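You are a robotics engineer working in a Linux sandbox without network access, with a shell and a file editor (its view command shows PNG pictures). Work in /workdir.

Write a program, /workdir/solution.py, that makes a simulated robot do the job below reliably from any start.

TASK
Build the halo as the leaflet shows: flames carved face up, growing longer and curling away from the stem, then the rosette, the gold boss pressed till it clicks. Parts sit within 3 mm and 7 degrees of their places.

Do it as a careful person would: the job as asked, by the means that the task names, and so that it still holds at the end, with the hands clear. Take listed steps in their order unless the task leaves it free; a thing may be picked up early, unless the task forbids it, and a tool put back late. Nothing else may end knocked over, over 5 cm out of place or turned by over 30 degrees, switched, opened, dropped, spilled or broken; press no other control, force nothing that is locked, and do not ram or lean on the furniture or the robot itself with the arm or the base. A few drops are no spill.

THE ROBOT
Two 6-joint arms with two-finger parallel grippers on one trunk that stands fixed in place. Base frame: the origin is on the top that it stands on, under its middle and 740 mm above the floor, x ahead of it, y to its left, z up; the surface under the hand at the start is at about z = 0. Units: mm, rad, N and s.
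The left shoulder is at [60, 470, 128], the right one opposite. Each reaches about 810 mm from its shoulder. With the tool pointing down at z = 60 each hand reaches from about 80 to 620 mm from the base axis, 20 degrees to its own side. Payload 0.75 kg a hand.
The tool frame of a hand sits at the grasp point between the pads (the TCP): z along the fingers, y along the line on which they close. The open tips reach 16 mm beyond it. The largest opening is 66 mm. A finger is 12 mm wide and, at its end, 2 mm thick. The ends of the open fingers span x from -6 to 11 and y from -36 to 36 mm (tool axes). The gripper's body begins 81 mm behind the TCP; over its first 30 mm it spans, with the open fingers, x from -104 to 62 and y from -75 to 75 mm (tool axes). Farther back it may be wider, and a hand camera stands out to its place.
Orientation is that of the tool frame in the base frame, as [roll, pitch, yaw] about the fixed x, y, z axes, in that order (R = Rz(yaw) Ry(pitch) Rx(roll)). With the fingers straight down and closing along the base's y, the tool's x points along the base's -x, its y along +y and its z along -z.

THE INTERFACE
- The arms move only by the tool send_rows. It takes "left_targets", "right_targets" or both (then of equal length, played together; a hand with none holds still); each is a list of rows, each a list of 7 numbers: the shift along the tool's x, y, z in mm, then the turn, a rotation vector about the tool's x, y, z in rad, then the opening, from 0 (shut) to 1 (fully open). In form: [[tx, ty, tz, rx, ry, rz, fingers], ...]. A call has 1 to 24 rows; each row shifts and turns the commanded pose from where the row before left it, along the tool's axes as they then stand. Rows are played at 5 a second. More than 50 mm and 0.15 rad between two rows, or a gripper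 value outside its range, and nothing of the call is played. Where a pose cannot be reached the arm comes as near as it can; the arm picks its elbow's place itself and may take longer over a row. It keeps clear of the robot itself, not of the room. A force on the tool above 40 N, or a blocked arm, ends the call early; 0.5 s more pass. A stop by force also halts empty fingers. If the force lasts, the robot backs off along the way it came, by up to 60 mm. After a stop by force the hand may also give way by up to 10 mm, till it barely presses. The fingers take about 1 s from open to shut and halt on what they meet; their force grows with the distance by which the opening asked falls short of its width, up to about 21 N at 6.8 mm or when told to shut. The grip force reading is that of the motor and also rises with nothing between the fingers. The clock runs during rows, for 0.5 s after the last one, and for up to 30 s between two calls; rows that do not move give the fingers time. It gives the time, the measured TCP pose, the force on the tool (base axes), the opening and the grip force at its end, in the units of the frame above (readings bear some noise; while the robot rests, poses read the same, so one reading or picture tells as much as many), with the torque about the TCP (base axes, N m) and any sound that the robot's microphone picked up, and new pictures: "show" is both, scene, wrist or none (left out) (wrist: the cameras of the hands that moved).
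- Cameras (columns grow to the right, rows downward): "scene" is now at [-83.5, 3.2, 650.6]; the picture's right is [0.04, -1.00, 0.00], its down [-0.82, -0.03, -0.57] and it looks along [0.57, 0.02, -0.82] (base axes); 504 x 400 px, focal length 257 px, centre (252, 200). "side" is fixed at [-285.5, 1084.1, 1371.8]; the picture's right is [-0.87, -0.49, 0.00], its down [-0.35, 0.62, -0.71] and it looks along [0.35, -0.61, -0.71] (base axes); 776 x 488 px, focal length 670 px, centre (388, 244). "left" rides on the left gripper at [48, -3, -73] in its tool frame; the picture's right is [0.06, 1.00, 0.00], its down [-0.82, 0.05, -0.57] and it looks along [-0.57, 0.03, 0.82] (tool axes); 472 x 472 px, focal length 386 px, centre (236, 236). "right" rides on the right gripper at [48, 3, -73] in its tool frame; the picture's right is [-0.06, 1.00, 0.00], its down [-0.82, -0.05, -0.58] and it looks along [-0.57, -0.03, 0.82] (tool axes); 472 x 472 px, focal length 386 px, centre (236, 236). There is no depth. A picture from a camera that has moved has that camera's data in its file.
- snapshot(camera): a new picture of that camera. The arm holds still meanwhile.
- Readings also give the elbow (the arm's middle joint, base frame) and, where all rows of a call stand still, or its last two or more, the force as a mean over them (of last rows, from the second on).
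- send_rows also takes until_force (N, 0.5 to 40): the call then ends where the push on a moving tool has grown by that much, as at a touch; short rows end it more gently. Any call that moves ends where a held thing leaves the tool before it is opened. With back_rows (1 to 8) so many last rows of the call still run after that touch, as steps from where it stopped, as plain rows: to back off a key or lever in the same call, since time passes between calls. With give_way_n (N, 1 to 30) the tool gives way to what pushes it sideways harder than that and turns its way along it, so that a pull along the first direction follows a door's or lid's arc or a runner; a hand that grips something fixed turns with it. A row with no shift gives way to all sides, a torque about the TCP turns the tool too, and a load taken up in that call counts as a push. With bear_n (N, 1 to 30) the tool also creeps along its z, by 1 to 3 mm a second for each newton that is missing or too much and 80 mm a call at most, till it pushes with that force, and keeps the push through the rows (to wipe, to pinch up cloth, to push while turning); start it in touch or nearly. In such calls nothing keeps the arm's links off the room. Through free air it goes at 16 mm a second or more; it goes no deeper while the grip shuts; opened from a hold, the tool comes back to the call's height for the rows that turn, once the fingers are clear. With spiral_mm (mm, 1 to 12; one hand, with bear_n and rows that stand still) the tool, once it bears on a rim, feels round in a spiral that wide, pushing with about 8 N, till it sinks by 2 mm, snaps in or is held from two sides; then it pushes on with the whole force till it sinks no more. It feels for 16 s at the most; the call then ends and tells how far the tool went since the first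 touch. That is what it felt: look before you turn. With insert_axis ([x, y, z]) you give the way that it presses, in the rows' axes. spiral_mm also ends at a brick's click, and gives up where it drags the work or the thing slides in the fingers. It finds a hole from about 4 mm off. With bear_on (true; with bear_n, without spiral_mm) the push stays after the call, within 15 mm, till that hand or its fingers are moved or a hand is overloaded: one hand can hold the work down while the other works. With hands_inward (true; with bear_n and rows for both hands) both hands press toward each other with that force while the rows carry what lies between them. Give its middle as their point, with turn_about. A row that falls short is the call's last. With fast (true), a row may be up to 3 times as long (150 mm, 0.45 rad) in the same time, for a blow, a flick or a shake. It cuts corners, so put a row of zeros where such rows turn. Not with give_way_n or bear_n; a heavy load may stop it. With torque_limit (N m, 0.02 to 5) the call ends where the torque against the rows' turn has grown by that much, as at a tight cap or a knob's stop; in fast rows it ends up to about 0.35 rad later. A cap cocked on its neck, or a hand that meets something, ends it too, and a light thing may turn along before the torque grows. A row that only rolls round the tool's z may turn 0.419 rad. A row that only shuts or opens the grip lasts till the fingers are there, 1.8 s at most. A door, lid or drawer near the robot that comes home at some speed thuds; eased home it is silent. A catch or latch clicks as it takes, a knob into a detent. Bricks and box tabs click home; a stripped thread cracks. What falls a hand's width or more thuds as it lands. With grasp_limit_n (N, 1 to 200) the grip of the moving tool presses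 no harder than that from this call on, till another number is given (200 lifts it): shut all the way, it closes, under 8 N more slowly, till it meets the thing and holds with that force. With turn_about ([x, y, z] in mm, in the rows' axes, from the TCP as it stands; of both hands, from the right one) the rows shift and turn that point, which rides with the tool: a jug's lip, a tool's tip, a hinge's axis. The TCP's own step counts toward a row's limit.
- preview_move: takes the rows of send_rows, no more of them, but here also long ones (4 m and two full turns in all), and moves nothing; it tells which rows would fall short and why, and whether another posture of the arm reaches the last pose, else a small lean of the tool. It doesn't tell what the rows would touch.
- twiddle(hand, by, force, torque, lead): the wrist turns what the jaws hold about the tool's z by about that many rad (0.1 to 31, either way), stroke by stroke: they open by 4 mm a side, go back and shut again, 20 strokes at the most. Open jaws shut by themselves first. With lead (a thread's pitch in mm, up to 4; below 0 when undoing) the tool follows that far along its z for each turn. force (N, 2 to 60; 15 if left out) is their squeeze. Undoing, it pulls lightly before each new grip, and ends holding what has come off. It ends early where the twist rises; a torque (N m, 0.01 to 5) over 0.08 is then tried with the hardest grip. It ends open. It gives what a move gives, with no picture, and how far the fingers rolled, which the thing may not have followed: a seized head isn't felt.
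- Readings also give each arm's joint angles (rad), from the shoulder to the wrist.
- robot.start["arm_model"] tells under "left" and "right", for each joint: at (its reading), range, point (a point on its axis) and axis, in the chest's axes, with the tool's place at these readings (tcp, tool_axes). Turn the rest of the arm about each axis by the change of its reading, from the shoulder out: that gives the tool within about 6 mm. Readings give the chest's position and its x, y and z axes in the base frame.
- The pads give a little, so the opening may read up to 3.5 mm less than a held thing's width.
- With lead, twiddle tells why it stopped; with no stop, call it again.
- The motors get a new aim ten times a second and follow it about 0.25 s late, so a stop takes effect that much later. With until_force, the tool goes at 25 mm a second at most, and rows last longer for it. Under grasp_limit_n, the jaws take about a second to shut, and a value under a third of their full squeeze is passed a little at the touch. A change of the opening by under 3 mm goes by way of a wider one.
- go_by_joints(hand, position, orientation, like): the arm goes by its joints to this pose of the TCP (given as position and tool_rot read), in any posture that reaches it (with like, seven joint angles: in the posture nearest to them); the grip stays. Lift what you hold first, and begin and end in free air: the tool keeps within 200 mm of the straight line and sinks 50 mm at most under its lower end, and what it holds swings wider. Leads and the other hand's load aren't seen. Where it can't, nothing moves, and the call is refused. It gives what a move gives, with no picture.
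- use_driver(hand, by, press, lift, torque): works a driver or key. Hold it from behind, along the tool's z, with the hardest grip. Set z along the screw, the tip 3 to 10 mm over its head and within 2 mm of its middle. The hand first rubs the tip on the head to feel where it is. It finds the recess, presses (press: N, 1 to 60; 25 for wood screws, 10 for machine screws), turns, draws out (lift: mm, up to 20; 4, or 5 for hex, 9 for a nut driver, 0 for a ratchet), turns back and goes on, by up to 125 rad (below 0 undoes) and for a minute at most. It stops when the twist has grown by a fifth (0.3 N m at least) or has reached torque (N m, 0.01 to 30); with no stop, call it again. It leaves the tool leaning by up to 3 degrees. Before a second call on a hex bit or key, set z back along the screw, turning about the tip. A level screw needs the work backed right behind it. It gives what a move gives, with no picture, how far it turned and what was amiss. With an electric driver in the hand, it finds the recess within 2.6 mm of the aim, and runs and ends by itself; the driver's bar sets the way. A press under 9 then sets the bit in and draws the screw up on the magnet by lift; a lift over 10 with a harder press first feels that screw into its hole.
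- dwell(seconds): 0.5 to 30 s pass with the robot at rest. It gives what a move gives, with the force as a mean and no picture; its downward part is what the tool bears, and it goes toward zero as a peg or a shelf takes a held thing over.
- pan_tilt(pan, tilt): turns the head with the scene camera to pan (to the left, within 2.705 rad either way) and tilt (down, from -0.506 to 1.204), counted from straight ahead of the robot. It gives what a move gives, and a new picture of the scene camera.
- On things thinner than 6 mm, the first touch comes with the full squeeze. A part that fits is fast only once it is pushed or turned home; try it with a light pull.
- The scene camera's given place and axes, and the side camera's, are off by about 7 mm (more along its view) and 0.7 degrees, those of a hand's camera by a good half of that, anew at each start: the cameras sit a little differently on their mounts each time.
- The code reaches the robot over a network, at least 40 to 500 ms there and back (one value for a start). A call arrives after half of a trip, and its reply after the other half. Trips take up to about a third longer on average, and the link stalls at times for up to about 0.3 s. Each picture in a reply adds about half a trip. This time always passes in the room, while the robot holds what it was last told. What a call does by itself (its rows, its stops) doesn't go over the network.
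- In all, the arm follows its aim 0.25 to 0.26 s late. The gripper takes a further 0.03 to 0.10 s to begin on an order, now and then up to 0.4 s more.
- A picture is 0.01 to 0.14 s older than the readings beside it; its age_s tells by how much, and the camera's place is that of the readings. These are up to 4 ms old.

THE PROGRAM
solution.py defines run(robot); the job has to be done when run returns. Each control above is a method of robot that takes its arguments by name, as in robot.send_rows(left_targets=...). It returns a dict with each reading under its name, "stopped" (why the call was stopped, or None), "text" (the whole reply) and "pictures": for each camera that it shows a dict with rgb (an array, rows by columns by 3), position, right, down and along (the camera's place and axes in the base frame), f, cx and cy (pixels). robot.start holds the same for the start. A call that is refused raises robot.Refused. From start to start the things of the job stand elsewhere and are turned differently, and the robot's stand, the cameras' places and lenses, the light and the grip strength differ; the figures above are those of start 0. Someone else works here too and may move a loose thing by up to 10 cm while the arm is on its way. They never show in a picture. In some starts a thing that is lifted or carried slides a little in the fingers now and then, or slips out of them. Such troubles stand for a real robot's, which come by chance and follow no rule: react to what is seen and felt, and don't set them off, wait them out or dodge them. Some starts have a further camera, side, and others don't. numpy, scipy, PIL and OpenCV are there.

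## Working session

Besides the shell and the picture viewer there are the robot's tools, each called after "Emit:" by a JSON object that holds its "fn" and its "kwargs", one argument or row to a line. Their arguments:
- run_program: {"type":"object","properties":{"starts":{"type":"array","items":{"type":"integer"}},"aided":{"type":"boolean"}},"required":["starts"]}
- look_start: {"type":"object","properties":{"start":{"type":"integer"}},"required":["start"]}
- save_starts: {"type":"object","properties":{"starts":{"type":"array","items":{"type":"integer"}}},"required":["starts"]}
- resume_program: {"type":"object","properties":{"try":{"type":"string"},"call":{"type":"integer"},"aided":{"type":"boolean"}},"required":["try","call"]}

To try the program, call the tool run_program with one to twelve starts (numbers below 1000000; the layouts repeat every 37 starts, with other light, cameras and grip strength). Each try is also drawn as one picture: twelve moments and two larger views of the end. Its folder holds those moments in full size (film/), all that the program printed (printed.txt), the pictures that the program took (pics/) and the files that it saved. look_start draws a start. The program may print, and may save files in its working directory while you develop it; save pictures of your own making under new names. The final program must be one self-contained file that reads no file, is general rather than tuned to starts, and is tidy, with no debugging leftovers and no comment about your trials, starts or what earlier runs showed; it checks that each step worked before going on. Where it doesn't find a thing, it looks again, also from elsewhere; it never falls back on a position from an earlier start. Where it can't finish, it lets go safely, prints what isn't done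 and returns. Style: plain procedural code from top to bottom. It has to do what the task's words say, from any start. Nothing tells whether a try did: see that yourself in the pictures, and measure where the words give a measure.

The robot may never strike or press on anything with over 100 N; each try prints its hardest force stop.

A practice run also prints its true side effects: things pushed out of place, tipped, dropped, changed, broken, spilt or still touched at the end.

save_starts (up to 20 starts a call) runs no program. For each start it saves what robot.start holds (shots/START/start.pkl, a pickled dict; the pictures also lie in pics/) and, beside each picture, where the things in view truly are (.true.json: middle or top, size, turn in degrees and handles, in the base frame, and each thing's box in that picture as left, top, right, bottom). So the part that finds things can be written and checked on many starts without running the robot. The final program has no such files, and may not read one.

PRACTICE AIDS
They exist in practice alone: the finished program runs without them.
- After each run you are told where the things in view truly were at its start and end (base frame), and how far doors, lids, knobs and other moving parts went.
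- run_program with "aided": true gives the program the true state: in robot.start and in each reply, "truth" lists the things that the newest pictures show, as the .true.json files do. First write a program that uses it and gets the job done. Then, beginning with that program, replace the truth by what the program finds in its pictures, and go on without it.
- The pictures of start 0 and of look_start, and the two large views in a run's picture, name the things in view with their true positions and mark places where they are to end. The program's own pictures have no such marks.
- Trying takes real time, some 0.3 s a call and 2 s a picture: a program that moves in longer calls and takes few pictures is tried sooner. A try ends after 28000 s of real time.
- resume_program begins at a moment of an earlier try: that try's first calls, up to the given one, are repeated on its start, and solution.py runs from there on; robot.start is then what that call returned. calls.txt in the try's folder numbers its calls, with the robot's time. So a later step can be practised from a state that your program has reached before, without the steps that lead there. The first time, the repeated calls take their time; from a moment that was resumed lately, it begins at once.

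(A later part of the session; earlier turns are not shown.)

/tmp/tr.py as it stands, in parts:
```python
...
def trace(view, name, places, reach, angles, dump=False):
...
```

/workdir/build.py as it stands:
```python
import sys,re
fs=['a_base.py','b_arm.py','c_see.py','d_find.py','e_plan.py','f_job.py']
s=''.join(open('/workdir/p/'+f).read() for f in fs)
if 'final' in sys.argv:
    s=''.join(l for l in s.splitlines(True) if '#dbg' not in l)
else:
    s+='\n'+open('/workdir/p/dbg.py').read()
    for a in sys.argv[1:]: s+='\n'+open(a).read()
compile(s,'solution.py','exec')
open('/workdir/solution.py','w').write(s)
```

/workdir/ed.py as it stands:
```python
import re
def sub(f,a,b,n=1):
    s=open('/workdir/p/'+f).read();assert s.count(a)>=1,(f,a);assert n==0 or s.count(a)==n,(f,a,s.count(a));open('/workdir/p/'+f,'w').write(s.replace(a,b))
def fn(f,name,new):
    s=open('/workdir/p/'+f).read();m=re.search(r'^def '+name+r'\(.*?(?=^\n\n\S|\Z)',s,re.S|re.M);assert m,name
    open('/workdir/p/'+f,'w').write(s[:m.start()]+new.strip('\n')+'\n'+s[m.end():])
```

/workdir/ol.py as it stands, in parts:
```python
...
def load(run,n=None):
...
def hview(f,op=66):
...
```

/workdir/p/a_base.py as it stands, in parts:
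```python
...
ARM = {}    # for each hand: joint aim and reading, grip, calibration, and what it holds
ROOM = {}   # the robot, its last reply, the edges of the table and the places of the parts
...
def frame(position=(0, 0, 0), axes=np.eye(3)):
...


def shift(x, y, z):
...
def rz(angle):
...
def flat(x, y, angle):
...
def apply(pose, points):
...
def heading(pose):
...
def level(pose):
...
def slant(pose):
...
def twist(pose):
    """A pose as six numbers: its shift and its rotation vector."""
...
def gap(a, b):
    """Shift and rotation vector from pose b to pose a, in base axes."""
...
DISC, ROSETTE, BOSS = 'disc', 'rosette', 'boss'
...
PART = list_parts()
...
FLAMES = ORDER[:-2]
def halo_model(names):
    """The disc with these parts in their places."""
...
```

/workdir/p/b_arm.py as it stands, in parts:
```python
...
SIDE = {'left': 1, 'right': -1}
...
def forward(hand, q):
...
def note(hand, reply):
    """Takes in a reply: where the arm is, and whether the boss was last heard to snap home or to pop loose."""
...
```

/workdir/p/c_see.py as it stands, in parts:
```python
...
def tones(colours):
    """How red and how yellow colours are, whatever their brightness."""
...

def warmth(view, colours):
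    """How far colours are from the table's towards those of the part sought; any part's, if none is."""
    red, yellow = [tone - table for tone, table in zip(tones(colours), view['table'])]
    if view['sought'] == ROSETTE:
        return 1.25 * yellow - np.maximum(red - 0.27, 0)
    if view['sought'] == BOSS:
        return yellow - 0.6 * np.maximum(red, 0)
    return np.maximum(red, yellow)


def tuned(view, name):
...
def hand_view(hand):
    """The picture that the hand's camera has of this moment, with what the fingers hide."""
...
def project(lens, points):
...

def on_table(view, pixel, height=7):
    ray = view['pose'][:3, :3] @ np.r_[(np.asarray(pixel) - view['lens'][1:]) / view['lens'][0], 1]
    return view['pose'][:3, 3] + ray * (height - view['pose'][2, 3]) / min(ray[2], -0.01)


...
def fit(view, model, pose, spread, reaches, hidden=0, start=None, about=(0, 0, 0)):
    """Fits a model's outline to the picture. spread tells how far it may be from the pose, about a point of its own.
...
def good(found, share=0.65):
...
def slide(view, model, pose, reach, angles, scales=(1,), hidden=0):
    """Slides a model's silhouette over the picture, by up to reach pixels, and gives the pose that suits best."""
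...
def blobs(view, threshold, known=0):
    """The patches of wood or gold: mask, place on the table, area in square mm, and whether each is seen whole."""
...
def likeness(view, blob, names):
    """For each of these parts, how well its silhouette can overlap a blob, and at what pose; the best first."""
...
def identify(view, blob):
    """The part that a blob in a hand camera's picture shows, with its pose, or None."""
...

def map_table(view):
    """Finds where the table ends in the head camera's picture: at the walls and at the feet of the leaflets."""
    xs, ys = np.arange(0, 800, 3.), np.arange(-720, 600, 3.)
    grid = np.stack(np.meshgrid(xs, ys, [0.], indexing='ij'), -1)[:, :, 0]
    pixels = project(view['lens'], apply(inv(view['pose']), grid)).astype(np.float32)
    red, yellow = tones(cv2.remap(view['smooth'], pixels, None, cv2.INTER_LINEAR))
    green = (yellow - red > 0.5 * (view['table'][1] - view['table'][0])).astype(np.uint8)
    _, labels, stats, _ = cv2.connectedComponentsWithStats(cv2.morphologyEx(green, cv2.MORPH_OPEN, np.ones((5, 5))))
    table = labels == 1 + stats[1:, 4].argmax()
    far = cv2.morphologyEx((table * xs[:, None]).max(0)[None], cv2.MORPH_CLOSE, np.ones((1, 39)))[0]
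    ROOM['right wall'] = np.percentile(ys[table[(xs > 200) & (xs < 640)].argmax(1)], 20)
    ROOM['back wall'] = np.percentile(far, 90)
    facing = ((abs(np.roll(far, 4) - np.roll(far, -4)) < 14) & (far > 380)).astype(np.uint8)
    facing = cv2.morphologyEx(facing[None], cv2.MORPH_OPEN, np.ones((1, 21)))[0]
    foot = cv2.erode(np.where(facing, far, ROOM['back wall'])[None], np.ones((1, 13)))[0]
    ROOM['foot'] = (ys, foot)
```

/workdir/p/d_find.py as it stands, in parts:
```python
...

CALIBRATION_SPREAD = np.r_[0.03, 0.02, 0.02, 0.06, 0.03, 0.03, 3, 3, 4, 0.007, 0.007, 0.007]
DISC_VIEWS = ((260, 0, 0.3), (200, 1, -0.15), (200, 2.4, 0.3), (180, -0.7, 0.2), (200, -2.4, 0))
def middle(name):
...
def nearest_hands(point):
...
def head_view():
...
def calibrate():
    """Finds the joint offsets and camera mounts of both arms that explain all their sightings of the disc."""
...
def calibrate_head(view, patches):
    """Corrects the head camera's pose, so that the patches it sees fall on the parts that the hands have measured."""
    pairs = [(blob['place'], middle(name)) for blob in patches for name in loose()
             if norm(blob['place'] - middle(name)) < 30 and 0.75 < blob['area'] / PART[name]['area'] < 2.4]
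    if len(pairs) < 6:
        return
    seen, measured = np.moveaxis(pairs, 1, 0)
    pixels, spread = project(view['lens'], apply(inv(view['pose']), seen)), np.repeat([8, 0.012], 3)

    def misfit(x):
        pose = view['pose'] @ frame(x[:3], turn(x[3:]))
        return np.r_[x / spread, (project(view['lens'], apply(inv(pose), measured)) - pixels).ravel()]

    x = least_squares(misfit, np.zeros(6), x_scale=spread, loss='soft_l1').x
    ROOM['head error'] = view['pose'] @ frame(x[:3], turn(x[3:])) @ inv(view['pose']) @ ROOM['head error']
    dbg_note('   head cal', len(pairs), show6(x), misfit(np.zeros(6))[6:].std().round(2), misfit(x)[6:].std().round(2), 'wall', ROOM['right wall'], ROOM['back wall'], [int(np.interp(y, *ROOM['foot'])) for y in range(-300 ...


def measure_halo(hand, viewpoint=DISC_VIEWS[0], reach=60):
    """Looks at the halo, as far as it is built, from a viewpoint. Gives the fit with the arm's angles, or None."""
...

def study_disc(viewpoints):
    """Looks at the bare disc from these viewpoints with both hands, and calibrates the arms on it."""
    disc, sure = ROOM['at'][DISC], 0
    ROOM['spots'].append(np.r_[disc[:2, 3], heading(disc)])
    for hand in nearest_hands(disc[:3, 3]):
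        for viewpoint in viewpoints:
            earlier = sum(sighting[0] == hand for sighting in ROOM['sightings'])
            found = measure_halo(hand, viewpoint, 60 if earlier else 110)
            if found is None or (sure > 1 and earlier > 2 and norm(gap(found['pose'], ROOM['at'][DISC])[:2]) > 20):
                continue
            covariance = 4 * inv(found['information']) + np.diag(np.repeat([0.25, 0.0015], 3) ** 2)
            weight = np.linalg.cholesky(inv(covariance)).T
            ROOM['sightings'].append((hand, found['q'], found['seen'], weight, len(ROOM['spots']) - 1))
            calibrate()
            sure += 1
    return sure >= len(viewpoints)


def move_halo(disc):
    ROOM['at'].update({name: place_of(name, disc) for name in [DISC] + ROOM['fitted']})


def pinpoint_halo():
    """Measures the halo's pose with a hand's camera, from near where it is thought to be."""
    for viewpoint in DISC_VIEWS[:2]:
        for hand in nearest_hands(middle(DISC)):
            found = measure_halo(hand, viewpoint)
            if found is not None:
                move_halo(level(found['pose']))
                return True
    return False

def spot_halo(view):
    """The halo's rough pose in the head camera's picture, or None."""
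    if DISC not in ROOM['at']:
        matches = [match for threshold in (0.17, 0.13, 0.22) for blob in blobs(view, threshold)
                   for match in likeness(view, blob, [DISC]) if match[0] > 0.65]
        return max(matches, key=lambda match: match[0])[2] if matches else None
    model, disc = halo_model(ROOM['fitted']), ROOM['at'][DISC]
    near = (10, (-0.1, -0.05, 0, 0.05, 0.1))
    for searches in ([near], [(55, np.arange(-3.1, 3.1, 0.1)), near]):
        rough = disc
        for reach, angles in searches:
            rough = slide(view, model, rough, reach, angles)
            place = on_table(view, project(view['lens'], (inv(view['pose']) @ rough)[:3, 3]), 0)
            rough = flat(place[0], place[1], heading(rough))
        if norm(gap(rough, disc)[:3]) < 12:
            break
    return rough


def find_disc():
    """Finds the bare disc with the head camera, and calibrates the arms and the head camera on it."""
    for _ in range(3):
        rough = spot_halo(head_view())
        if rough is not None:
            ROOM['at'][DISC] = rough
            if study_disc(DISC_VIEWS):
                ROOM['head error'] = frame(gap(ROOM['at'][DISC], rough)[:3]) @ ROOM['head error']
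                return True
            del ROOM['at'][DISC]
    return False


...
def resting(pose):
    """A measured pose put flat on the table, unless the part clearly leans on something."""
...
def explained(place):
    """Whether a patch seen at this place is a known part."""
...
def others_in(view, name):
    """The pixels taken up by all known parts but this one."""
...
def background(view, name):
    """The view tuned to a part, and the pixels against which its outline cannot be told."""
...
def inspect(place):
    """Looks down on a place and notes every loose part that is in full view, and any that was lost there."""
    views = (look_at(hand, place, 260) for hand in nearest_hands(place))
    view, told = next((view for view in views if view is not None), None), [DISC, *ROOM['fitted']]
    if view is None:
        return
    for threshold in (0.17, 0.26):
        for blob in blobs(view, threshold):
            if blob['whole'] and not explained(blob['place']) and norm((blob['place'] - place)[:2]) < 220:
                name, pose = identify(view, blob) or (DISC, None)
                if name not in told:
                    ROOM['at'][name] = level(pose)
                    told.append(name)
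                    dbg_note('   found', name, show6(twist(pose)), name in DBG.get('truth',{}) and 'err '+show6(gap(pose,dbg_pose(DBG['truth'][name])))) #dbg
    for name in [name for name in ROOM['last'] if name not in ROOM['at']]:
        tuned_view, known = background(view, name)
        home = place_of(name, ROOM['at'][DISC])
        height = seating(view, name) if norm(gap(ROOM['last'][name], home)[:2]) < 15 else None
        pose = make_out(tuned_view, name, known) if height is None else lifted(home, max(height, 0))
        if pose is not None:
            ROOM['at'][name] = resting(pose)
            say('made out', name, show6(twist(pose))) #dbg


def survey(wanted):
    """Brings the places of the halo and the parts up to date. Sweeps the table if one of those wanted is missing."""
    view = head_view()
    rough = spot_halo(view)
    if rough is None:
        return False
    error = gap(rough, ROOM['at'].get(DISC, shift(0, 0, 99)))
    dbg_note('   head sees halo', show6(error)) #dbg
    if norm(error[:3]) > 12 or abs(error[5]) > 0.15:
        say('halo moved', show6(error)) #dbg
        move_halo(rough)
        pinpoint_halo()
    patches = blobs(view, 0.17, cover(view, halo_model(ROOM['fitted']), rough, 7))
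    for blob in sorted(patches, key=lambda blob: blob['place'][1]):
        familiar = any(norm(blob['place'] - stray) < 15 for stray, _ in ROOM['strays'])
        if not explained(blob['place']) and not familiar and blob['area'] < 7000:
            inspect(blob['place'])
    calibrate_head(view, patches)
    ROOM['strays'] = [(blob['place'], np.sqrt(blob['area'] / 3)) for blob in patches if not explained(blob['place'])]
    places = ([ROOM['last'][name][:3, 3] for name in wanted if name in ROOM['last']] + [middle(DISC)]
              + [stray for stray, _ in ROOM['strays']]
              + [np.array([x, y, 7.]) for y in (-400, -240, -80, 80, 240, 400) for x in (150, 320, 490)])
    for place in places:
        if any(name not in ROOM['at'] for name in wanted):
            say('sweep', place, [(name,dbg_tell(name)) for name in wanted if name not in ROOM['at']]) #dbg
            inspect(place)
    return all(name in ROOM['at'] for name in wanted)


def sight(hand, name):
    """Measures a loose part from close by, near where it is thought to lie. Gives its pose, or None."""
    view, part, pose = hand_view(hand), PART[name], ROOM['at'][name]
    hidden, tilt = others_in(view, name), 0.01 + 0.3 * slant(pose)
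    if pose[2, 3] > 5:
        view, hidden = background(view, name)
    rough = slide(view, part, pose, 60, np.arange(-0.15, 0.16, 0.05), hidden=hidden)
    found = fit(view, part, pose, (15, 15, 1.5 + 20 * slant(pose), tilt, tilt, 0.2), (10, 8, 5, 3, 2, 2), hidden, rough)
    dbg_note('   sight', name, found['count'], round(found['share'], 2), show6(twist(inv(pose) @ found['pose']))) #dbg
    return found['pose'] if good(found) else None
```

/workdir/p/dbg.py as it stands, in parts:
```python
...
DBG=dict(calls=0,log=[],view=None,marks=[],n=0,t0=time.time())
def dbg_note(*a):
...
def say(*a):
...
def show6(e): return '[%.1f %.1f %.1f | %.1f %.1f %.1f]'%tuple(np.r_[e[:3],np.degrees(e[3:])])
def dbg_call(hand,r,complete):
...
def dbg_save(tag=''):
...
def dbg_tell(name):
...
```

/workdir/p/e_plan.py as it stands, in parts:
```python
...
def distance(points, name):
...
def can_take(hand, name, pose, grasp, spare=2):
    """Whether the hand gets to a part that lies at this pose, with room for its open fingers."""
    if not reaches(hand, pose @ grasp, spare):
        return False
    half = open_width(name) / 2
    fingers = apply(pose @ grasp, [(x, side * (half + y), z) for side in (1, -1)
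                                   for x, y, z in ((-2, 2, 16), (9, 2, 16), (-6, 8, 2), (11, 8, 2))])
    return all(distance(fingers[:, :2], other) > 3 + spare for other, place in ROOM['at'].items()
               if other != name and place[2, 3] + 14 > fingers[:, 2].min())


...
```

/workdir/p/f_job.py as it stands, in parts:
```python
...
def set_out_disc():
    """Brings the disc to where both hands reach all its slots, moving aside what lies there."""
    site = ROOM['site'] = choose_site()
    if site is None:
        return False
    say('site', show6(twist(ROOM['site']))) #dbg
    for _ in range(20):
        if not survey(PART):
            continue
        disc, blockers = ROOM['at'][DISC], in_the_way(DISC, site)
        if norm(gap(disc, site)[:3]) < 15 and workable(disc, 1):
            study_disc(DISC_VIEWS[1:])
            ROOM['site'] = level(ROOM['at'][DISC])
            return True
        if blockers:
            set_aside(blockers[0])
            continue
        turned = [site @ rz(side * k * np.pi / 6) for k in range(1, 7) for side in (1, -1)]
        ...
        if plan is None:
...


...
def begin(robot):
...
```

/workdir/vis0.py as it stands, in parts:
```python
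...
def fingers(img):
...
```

```bash
cd /workdir && cat > /tmp/x.py <<'EOF'
from ed import *
# --- colours: a floor for stained ground
fn('c_see.py','warmth','''
def warmth(view, colours):
    """How far colours are from the table's towards those of the part sought; any part's, if none is."""
    red, yellow = [tone - table for tone, table in zip(tones(colours), view['table'])]
    if view['sought'] == ROSETTE:
        return 1.25 * yellow - np.maximum(red - 0.27, 0)
    if view['sought'] == BOSS:
        return yellow - 0.6 * np.maximum(red, 0)
    return np.maximum(red, yellow) - view['stain']
''')
fn('c_see.py','tuned','''
def tuned(view, name, stain=0):
    """The same view, with the colours of this part standing out, even from ground that is stained so much."""
    view = dict(view, sought=name, stain=stain)
    return dict(view, warmth=warmth(view, view['smooth']))
''')
sub('c_see.py','''def map_table(view):''','''def trace(view, name, around, reach, angles):
    """The pose of a flame that lies on top of other wood, found by the directions of its edges; or None."""
    part, step, half, height = PART[name], 0.7, 78, 29.6
    span = np.arange(-reach - half * step, reach + half * step, step)
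    grid = np.stack(np.meshgrid(span, span, [height]), -1)[:, :, 0] + [*around[:2], 0]
    pixels = project(view['lens'], apply(inv(view['pose']), grid)).astype(np.float32)
    image = cv2.remap(view['smooth'], pixels, None, cv2.INTER_LINEAR, borderMode=cv2.BORDER_REPLICATE)
    shown = cv2.remap(1 - view['hidden'], pixels, None, cv2.INTER_NEAREST).astype(np.float32)
    down, right = np.gradient(np.log(image + 20), axis=(0, 1))
    edges = ((right + 1j * down) ** 2).sum(2)
    edges = cv2.GaussianBlur(np.dstack([edges.real, edges.imag]) / (abs(edges) + 0.0016)[..., None], (0, 0), 1)
    layers = (np.dstack([edges, warmth(view, image) < 0.12]) * shown[..., None]).astype(np.float32)
    top, centres = (part['points'][:, 2] > 13) & (abs(part['ways'][:, 2]) < 0.7), grid[half:-half, half:-half]
    known = [(heading(pose), on_table(view, pixel_of(view, apply(pose, [*PART[other]['centre'][:2], 14])), height))
             for other, pose in ROOM['at'].items() if other in FLAMES and other != name]
    trials = []
    for angle in angles:
        pose = rz(angle) @ frame(-part['centre'])
        outline, corners = [np.round(apply(pose, points)[:, :2] / step).astype(np.int32) + half
                            for points in (part['points'][top], part['solids'][0][1])]
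        inside = cv2.fillPoly(np.zeros((2 * half + 1,) * 2, np.float32), [corners], 1)
        pattern = np.dstack([0 * inside, 0 * inside, -1.5 * inside / inside.sum()])
        ways = (part['ways'][top] @ [1, 1j, 0] * np.exp(1j * angle)) ** 2
        pattern[outline[:, 1], outline[:, 0], :2] = -np.c_[ways.real, ways.imag] / top.sum()
        score = cv2.matchTemplate(layers, pattern, cv2.TM_CCORR)
        for bearing, centre in known:
            if np.cos(angle - bearing) > 0.9:
                score[norm(centres - centre, axis=2) < 16] = 0
        _, best, _, (column, row) = cv2.minMaxLoc(score)
        trials.append((best, shift(*centres[row, column, :2], 23) @ pose))
    best, pose = max(trials, key=lambda trial: trial[0])
    dbg_note('   trace', name, round(best, 2), show6(twist(pose)), apply(pose, part['centre']), dbg_tell(name)) #dbg
    return pose if best > 0.42 else None


def map_table(view):''')
sub('c_see.py','''def on_table(view, pixel, height=7):''','''def pixel_of(view, points):
    return project(view['lens'], apply(inv(view['pose']), points))


def on_table(view, pixel, height=7):''')
sub('c_see.py',"project(view['lens'], apply(inv(view['pose']), grid))","pixel_of(view, grid)",2)
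sub('d_find.py',"project(view['lens'], apply(inv(view['pose']), seen))","pixel_of(view, seen)")
sub('d_find.py',"project(view['lens'], (inv(view['pose']) @ rough)[:3, 3])","pixel_of(view, rough[:3, 3])")

fn('d_find.py','study_disc','''
def study_disc(viewpoints):
    """Looks at the bare disc from these viewpoints with both hands, and calibrates the arms on it.

    Gives the number of sightings. They count only if the head camera sees the disc in one place before and after.
    """
    disc, sure, spot = ROOM['at'][DISC], 0, len(ROOM['spots'])
    before, calibrations = spot_halo(head_view(), disc), {hand: ARM[hand]['calibration'] for hand in SIDE}
    ROOM['spots'].append(np.r_[disc[:2, 3], heading(disc)])
    for hand in nearest_hands(disc[:3, 3]):
        for viewpoint in viewpoints:
            earlier = sum(sighting[0] == hand for sighting in ROOM['sightings'])
            found = measure_halo(hand, viewpoint, 60 if earlier else 110)
            if found is None or (sure > 1 and earlier > 2 and norm(gap(found['pose'], ROOM['at'][DISC])[:2]) > 20):
                continue
            covariance = 4 * inv(found['information']) + np.diag(np.repeat([0.25, 0.0015], 3) ** 2)
            weight = np.linalg.cholesky(inv(covariance)).T
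            ROOM['sightings'].append((hand, found['q'], found['seen'], weight, spot))
            calibrate()
            sure += 1
    drift = gap(spot_halo(head_view(), disc), before)
    say('drift', show6(drift)) #dbg
    if norm(drift[:3]) < 7 and abs(drift[5]) < 0.08:
        return sure
    ROOM['at'][DISC], ROOM['spots'] = disc, ROOM['spots'][:spot]
    ROOM['sightings'] = [sighting for sighting in ROOM['sightings'] if sighting[-1] < spot]
    for hand in SIDE:
        ARM[hand]['calibration'] = calibrations[hand]
    return 0
''')
fn('d_find.py','spot_halo','''
def spot_halo(view, disc):
    """The halo's rough pose in the head camera's picture, or None. disc is where it was last, if that is known."""
    if disc is None:
        matches = [match for threshold in (0.17, 0.13, 0.22) for blob in blobs(view, threshold)
                   for match in likeness(view, blob, [DISC]) if match[0] > 0.65]
        return max(matches, key=lambda match: match[0])[2] if matches else None
    model, near = halo_model(ROOM['fitted']), (10, (-0.1, -0.05, 0, 0.05, 0.1))
    for searches in ([near], [(55, np.arange(-3.1, 3.1, 0.1)), near]):
        rough = disc
        for reach, angles in searches:
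            rough = slide(view, model, rough, reach, angles)
            place = on_table(view, pixel_of(view, rough[:3, 3]), 0)
            rough = flat(place[0], place[1], heading(rough))
        if norm(gap(rough, disc)[:3]) < 12:
            break
    return rough
''')
fn('d_find.py','find_disc','''
def find_disc():
    """Finds the bare disc with the head camera, and calibrates the arms and the head camera on it."""
    for _ in range(4):
        rough = spot_halo(head_view(), None)
        if rough is not None:
            ROOM['at'][DISC] = rough
            if study_disc(DISC_VIEWS) >= len(DISC_VIEWS):
                ROOM['head error'] = frame(gap(ROOM['at'][DISC], rough)[:3]) @ ROOM['head error']
                return True
    return False
''')
sub('d_find.py',"rough = spot_halo(view)\n","rough = spot_halo(view, ROOM['at'].get(DISC))\n")
sub('f_job.py','''            study_disc(DISC_VIEWS[1:])
            ROOM['site'] = level(ROOM['at'][DISC])
            return True
''','''            if study_disc(DISC_VIEWS[1:]):
                ROOM['site'] = level(ROOM['at'][DISC])
                return True
            continue
''')
sub('d_find.py','''    for threshold in (0.17, 0.26):
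        for blob in blobs(view, threshold):
            if blob['whole'] and not explained(blob['place']) and norm((blob['place'] - place)[:2]) < 220:
                name, pose = identify(view, blob) or (DISC, None)
''','''    for tuned_view in (view, tuned(view, None, STAIN), tuned(view, ROSETTE), tuned(view, BOSS)):
        for blob in blobs(tuned_view, 0.17):
            if blob['whole'] and not explained(blob['place']) and norm((blob['place'] - place)[:2]) < 220:
                name, pose = identify(tuned_view, blob) or (DISC, None)
''')
sub('d_find.py','''        if pose is not None:
            ROOM['at'][name] = resting(pose)
            say('made out', name, show6(twist(pose))) #dbg''','''        if pose is None and name in FLAMES:
            pose = trace(view, name, place, 130, np.arange(0, 2 * np.pi, np.pi / 40))
        if pose is not None:
            ROOM['at'][name] = resting(pose)
            say('made out', name, show6(twist(pose)), apply(pose, PART[name]['centre']), dbg_tell(name)) #dbg''')
sub('d_find.py','''CALIBRATION_SPREAD =''','''STAIN = 0.12    # the warmth that a stain adds to the table
CALIBRATION_SPREAD =''')
fn('d_find.py','sight','''
def sight(hand, name):
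    """Measures a loose part from close by, near where it is thought to lie. Gives its pose, or None."""
    view, part, pose = hand_view(hand), PART[name], ROOM['at'][name]
    if name in FLAMES and pose[2, 3] > 12 and slant(pose) < 0.01:
        return trace(view, name, middle(name), 25, heading(pose) + np.arange(-0.2, 0.21, 0.04))
    hidden = others_in(view, name) if pose[2, 3] < 5 else background(view, name)[1]
    spread = (15, 15, 1.5 + 20 * slant(pose), 0.01 + 0.3 * slant(pose), 0.01 + 0.3 * slant(pose), 0.2)
    for tuned_view in (tuned(view, name), tuned(view, None, STAIN)):
        rough = slide(tuned_view, part, pose, 60, np.arange(-0.15, 0.16, 0.05), hidden=hidden)
        found = fit(tuned_view, part, pose, spread, (10, 8, 5, 3, 2, 2), hidden, rough)
        dbg_note('   sight', name, found['count'], round(found['share'], 2), show6(twist(inv(pose) @ found['pose']))) #dbg
        if good(found):
            return found['pose']
    return None
''')
sub('d_find.py','''    places = ([ROOM['last'][name][:3, 3] for name in wanted if name in ROOM['last']] + [middle(DISC)]
              + [stray for stray, _ in ROOM['strays']]
              + [np.array([x, y, 7.]) for y in (-400, -240, -80, 80, 240, 400) for x in (150, 320, 490)])
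    for place in places:
        if any(name not in ROOM['at'] for name in wanted):
            say('sweep', place, [(name,dbg_tell(name)) for name in wanted if name not in ROOM['at']]) #dbg
            inspect(place)
''','''    likely = [pose[:3, 3] for name, pose in ROOM['last'].items() if name not in ROOM['at']] + [middle(DISC)]
    everywhere = ([stray for stray, _ in ROOM['strays']]
                  + [np.array([x, y, 7.]) for y in (-400, -240, -80, 80, 240, 400) for x in (150, 320, 490)])
    for places, names in ((likely, PART), (everywhere, wanted)):
        for place in places:
            if any(name not in ROOM['at'] for name in names):
                say('sweep', place, [(name,dbg_tell(name)) for name in names if name not in ROOM['at']]) #dbg
                inspect(place)
''')
sub('e_plan.py','''    return all(distance(fingers[:, :2], other) > 3 + spare for other, place in ROOM['at'].items()
               if other != name and place[2, 3] + 14 > fingers[:, 2].min())''','''    if name != DISC and DISC in ROOM['at'] and cdist(fingers[:, :2], [ROOM['at'][DISC][:2, 3]]).min() < 8 + spare:
        return False
    return all(distance(fingers[:, :2], other) > 3 + spare for other, place in ROOM['at'].items()
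               if other != name and place[2, 3] + 14 > fingers[:, 2].min())''')
EOF
python3 /tmp/x.py && python3 build.py && cat > /tmp/t.py <<'EOF'
from ol import *
run='runs/028_start14';load(run);name='right short flame';ROOM['at'].pop(name)
S.DBG['file']=sys.stdout
for f in ('328_right','362_right','342_right','343_right'):
    v=hview(f'{run}/pics/{f}.png')
    import time;t=time.time()
    trace(v,name,ROOM['at'][DISC][:3,3],130,np.arange(0,2*np.pi,np.pi/40));print(time.time()-t)
    for n in ('left tiny flame','right tiny flame','left short flame'): 
        if n not in ROOM['fitted']: 
            ROOM['at'][name]=flat(258,14,np.radians(-145))@frame(-PART[name]['centre']);trace(v,n,ROOM['at'][DISC][:3,3],130,np.arange(0,2*np.pi,np.pi/40));ROOM['at'].pop(name)
EOF
python3 /tmp/t.py; grep -n "sweep\|like" runs/028_start3/log.txt | head -12; ls runs/028_start3/pics | head -80 | grep png | tr '\n' ' '
```

```text
   trace right short flame 0.61 [264.8 25.8 16.0 | -0.0 -0.0 -144.0] [256.9  16.4  23. ] None
4.0485241413116455
   trace left tiny flame 0.33 [265.2 26.0 16.0 | -0.0 -0.0 -144.0] [257.6  23.4  23. ] None
   trace right tiny flame 0.39 [264.3 28.0 16.0 | -0.0 -0.0 -148.5] [259.  22.  23.] None
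   trace right short flame 0.61 [264.8 25.1 16.0 | -0.0 -0.0 -144.0] [256.9  15.7  23. ] None
4.60068416595459
   trace left tiny flame 0.33 [265.2 25.3 16.0 | -0.0 -0.0 -144.0] [257.6  22.7  23. ] None
   trace right tiny flame 0.37 [264.3 28.0 16.0 | -0.0 -0.0 -148.5] [259.  22.  23.] None
   trace right short flame 0.56 [265.5 25.8 16.0 | -0.0 -0.0 -144.0] [257.6  16.4  23. ] None
4.63699197769165
   trace left tiny flame 0.33 [266.3 25.9 16.0 | -0.0 -0.0 -139.5] [259.   22.7  23. ] None
   trace right tiny flame 0.45 [264.3 27.3 16.0 | -0.0 -0.0 -148.5] [259.   21.3  23. ] None
   trace right short flame 0.33 [280.4 16.2 16.0 | 0.0 0.0 -13.5] [292.6  16.4  23. ] None
3.957509994506836
   trace left tiny flame 0.26 [283.7 -35.9 16.0 | 0.0 0.0 36.0] [291.2 -33.3  23. ] None
   trace right tiny flame 0.26 [285.4 14.5 16.0 | 0.0 0.0 -18.0] [293.3  14.3  23. ] None
60:   like left short flame 0.92 0.92 176 [ 290.7 -336.7   -2.2]
61:   like left medium flame 0.86 0.5 105 [ 294.9 -338.2   -4.8]
62:   like left tiny flame 0.73 0.38 62 [ 286.7 -336.1   -0.8]
66:   like rosette 0.72 0.1 26 [ 547.1 -319.8   -1.8]
67:   like crown flame 0.7 0.13 39 [ 531.  -299.8    4.3]
68:   like right long flame 0.69 0.08 21 [ 538.9 -303.8    0.1]
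69:   like left short flame 0.51 0.15 39 [ 535.1 -324.5   13.4]
70:   like right tiny flame 0.48 0.25 55 [ 555.7 -317.4   -1.7]
71:   like right short flame 0.49 0.11 28 [ 546.8 -304.1    1.3]
74:   like crown flame 0.95 0.94 298 [ 101.8 -321.2   -0.8]
75:   like left long flame 0.8 0.44 126 [ 105.9 -313.     6.8]
76:   like right long flame 0.8 0.49 147 [  96.8 -315.     8.4]
000_left.png 000_right.png 000_scene.png 000_side.png 004_scene.png 006_right.png 008_right.png 010_right.png 014_right.png 015_right.png 020_left.png 022_left.png 024_left.png 028_left.png 029_left.png 034_scene.png 036_right.png 038_right.png 039_right.png 041_right.png 042_right.png 046_left.png 048_left.png 049_left.png 051_left.png 052_left.png 056_right.png 057_right.png 061_left.png 065_right.png 066_right.png 067_right.png 069_right.png 070_right.png 071_right.png 073_right.png 074_right.png 075_right.png 079_left.png 080_left.png 
```

```bash
cd /workdir && cat > /tmp/t.py <<'EOF'
from ol import *
class R: pass
r=R();r.start=pickle.load(open('shots/3/start.pkl','rb'));begin(r)
S.DBG['file']=sys.stdout
run='runs/028_start3'
for f in ('036_right','038_right','039_right'):
    v=hview(f'{run}/pics/{f}.png');print(f)
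    for k,t in enumerate((v, tuned(v, None, STAIN), tuned(v, ROSETTE), tuned(v, BOSS))):
        for b in blobs(t,0.17):
            if b['whole'] and b['place'][0]>480:
                x=identify(t,b);print(k,b['place'],round(b['area']),x and x[0])
EOF
python3 /tmp/t.py; cat > /tmp/t2.py <<'EOF'
import json,glob,numpy as np
for st in range(37):
    T={}
    for f in glob.glob(f'shots/{st}/pics/*.true.json'):
        j=json.load(open(f));j=j if isinstance(j,list) else j.get('things',j)
        for t in j: T[t['name']]=t
    for n,t in T.items():
        c=t.get('centre') or t.get('middle')
        if c and np.hypot(c[0]-557,c[1]+322)<70: print(st,n,c)
EOF
python3 /tmp/t2.py
```

```text
036_right
038_right
   like rosette 0.72 0.08 23 [ 548.3 -311.7    0.6]
   like crown flame 0.7 0.16 50 [ 534.3 -290.7    1.9]
   like right long flame 0.66 0.1 27 [ 542.1 -295.1   -3.2]
0 [ 548.6 -312.1    7. ] 3003 None
   like rosette 0.91 0.86 233 [ 546.1 -306.6    1.1]
   like right short flame 0.69 0.23 59 [ 545.2 -295.4   -0.6]
   like left short flame 0.65 0.2 54 [ 545.6 -319.4   -2.2]
2 [ 546.3 -307.3    7. ] 2229 rosette
039_right
0 right long flame [543.0, -360.0, 8.0]
3 lotus rosette [547.0, -307.0, 7.0]
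6 right long flame [600.0, -271.0, 8.0]
8 crown flame [549.0, -287.0, 8.0]
13 right tiny flame [558.0, -292.0, 8.0]
14 right long flame [536.0, -310.0, 8.0]
22 crown flame [543.0, -388.0, 8.0]
23 lotus rosette [517.0, -371.0, 7.0]
31 right long flame [583.0, -321.0, 8.0]
```

```bash
cd /workdir && cat > eS.py <<'EOF'
# stress test: every part is let go once on its way to the halo
_send,_insert,_add=send,insert,add
RNG=np.random.default_rng(int.from_bytes(os.urandom(3),'big'))
DROPPED=set()
def send(hand, aims, still=2, look=False, **o):
    arm=ARM[hand]
    if not (DBG.get('drop') and arm['hold'] is not None and len(aims)>5): return _send(hand,aims,still,look,**o)
    DBG['drop']=False;name=arm['part']
    near=[k for k,q in enumerate(aims[:-4]) if norm(forward(hand,q)[:2,3]-ROOM['at'][DISC][:2,3])<170] or [len(aims)-5]
    k=max(RNG.choice(near)-1,0)
    poses=[forward(hand,q) for q in [arm['aim'],*aims]]
    steps=[twist(inv(a)@b).tolist() for a,b in zip(poses,poses[1:])]+[[0.]*6]*2
    rows=[s+[0. if i<k else (PART[name]['width']+3)/66] for i,s in enumerate(steps)]+[[0.]*7]*4
    arm['aim']=aims[-1]
    while rows:
        r=ROOM['robot'].send_rows(**{hand+'_targets':rows[:24]},show='none');rows=rows[24:];note(hand,r);dbg_call(hand,r,not r['stopped'])
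        if r['stopped']: arm['aim']=arm['q'];_send(hand,[],5);break
    say('DROP',name,forward(hand,aims[k])[:3,3]);DBG['tell']=name
    return False
_head_view=head_view
def head_view():
    v=_head_view()
    if DBG.get('tell'):
        n=DBG.pop('tell');t=dbg_tell(n);say('LANDED',n,t,'r=%.0f'%norm(np.array(t[0][:2])-ROOM['at'][DISC][:2,3]));dbg_save('landed')
    return v
def insert(hand,name,turns):
    if name not in DROPPED: DROPPED.add(name);DBG['drop']=True
    return _insert(hand,name,turns)
def add(name):
    ok=_add(name);say('RESULT',name,ok,dbg_tell(name))
    if not ok:
        DBG['fails']=DBG.get('fails',0)+1
        ROOM['last'].pop(name,None)
    return ok or DBG['fails']<2
EOF
python3 build.py eS.py
```

```text
(no output)
```

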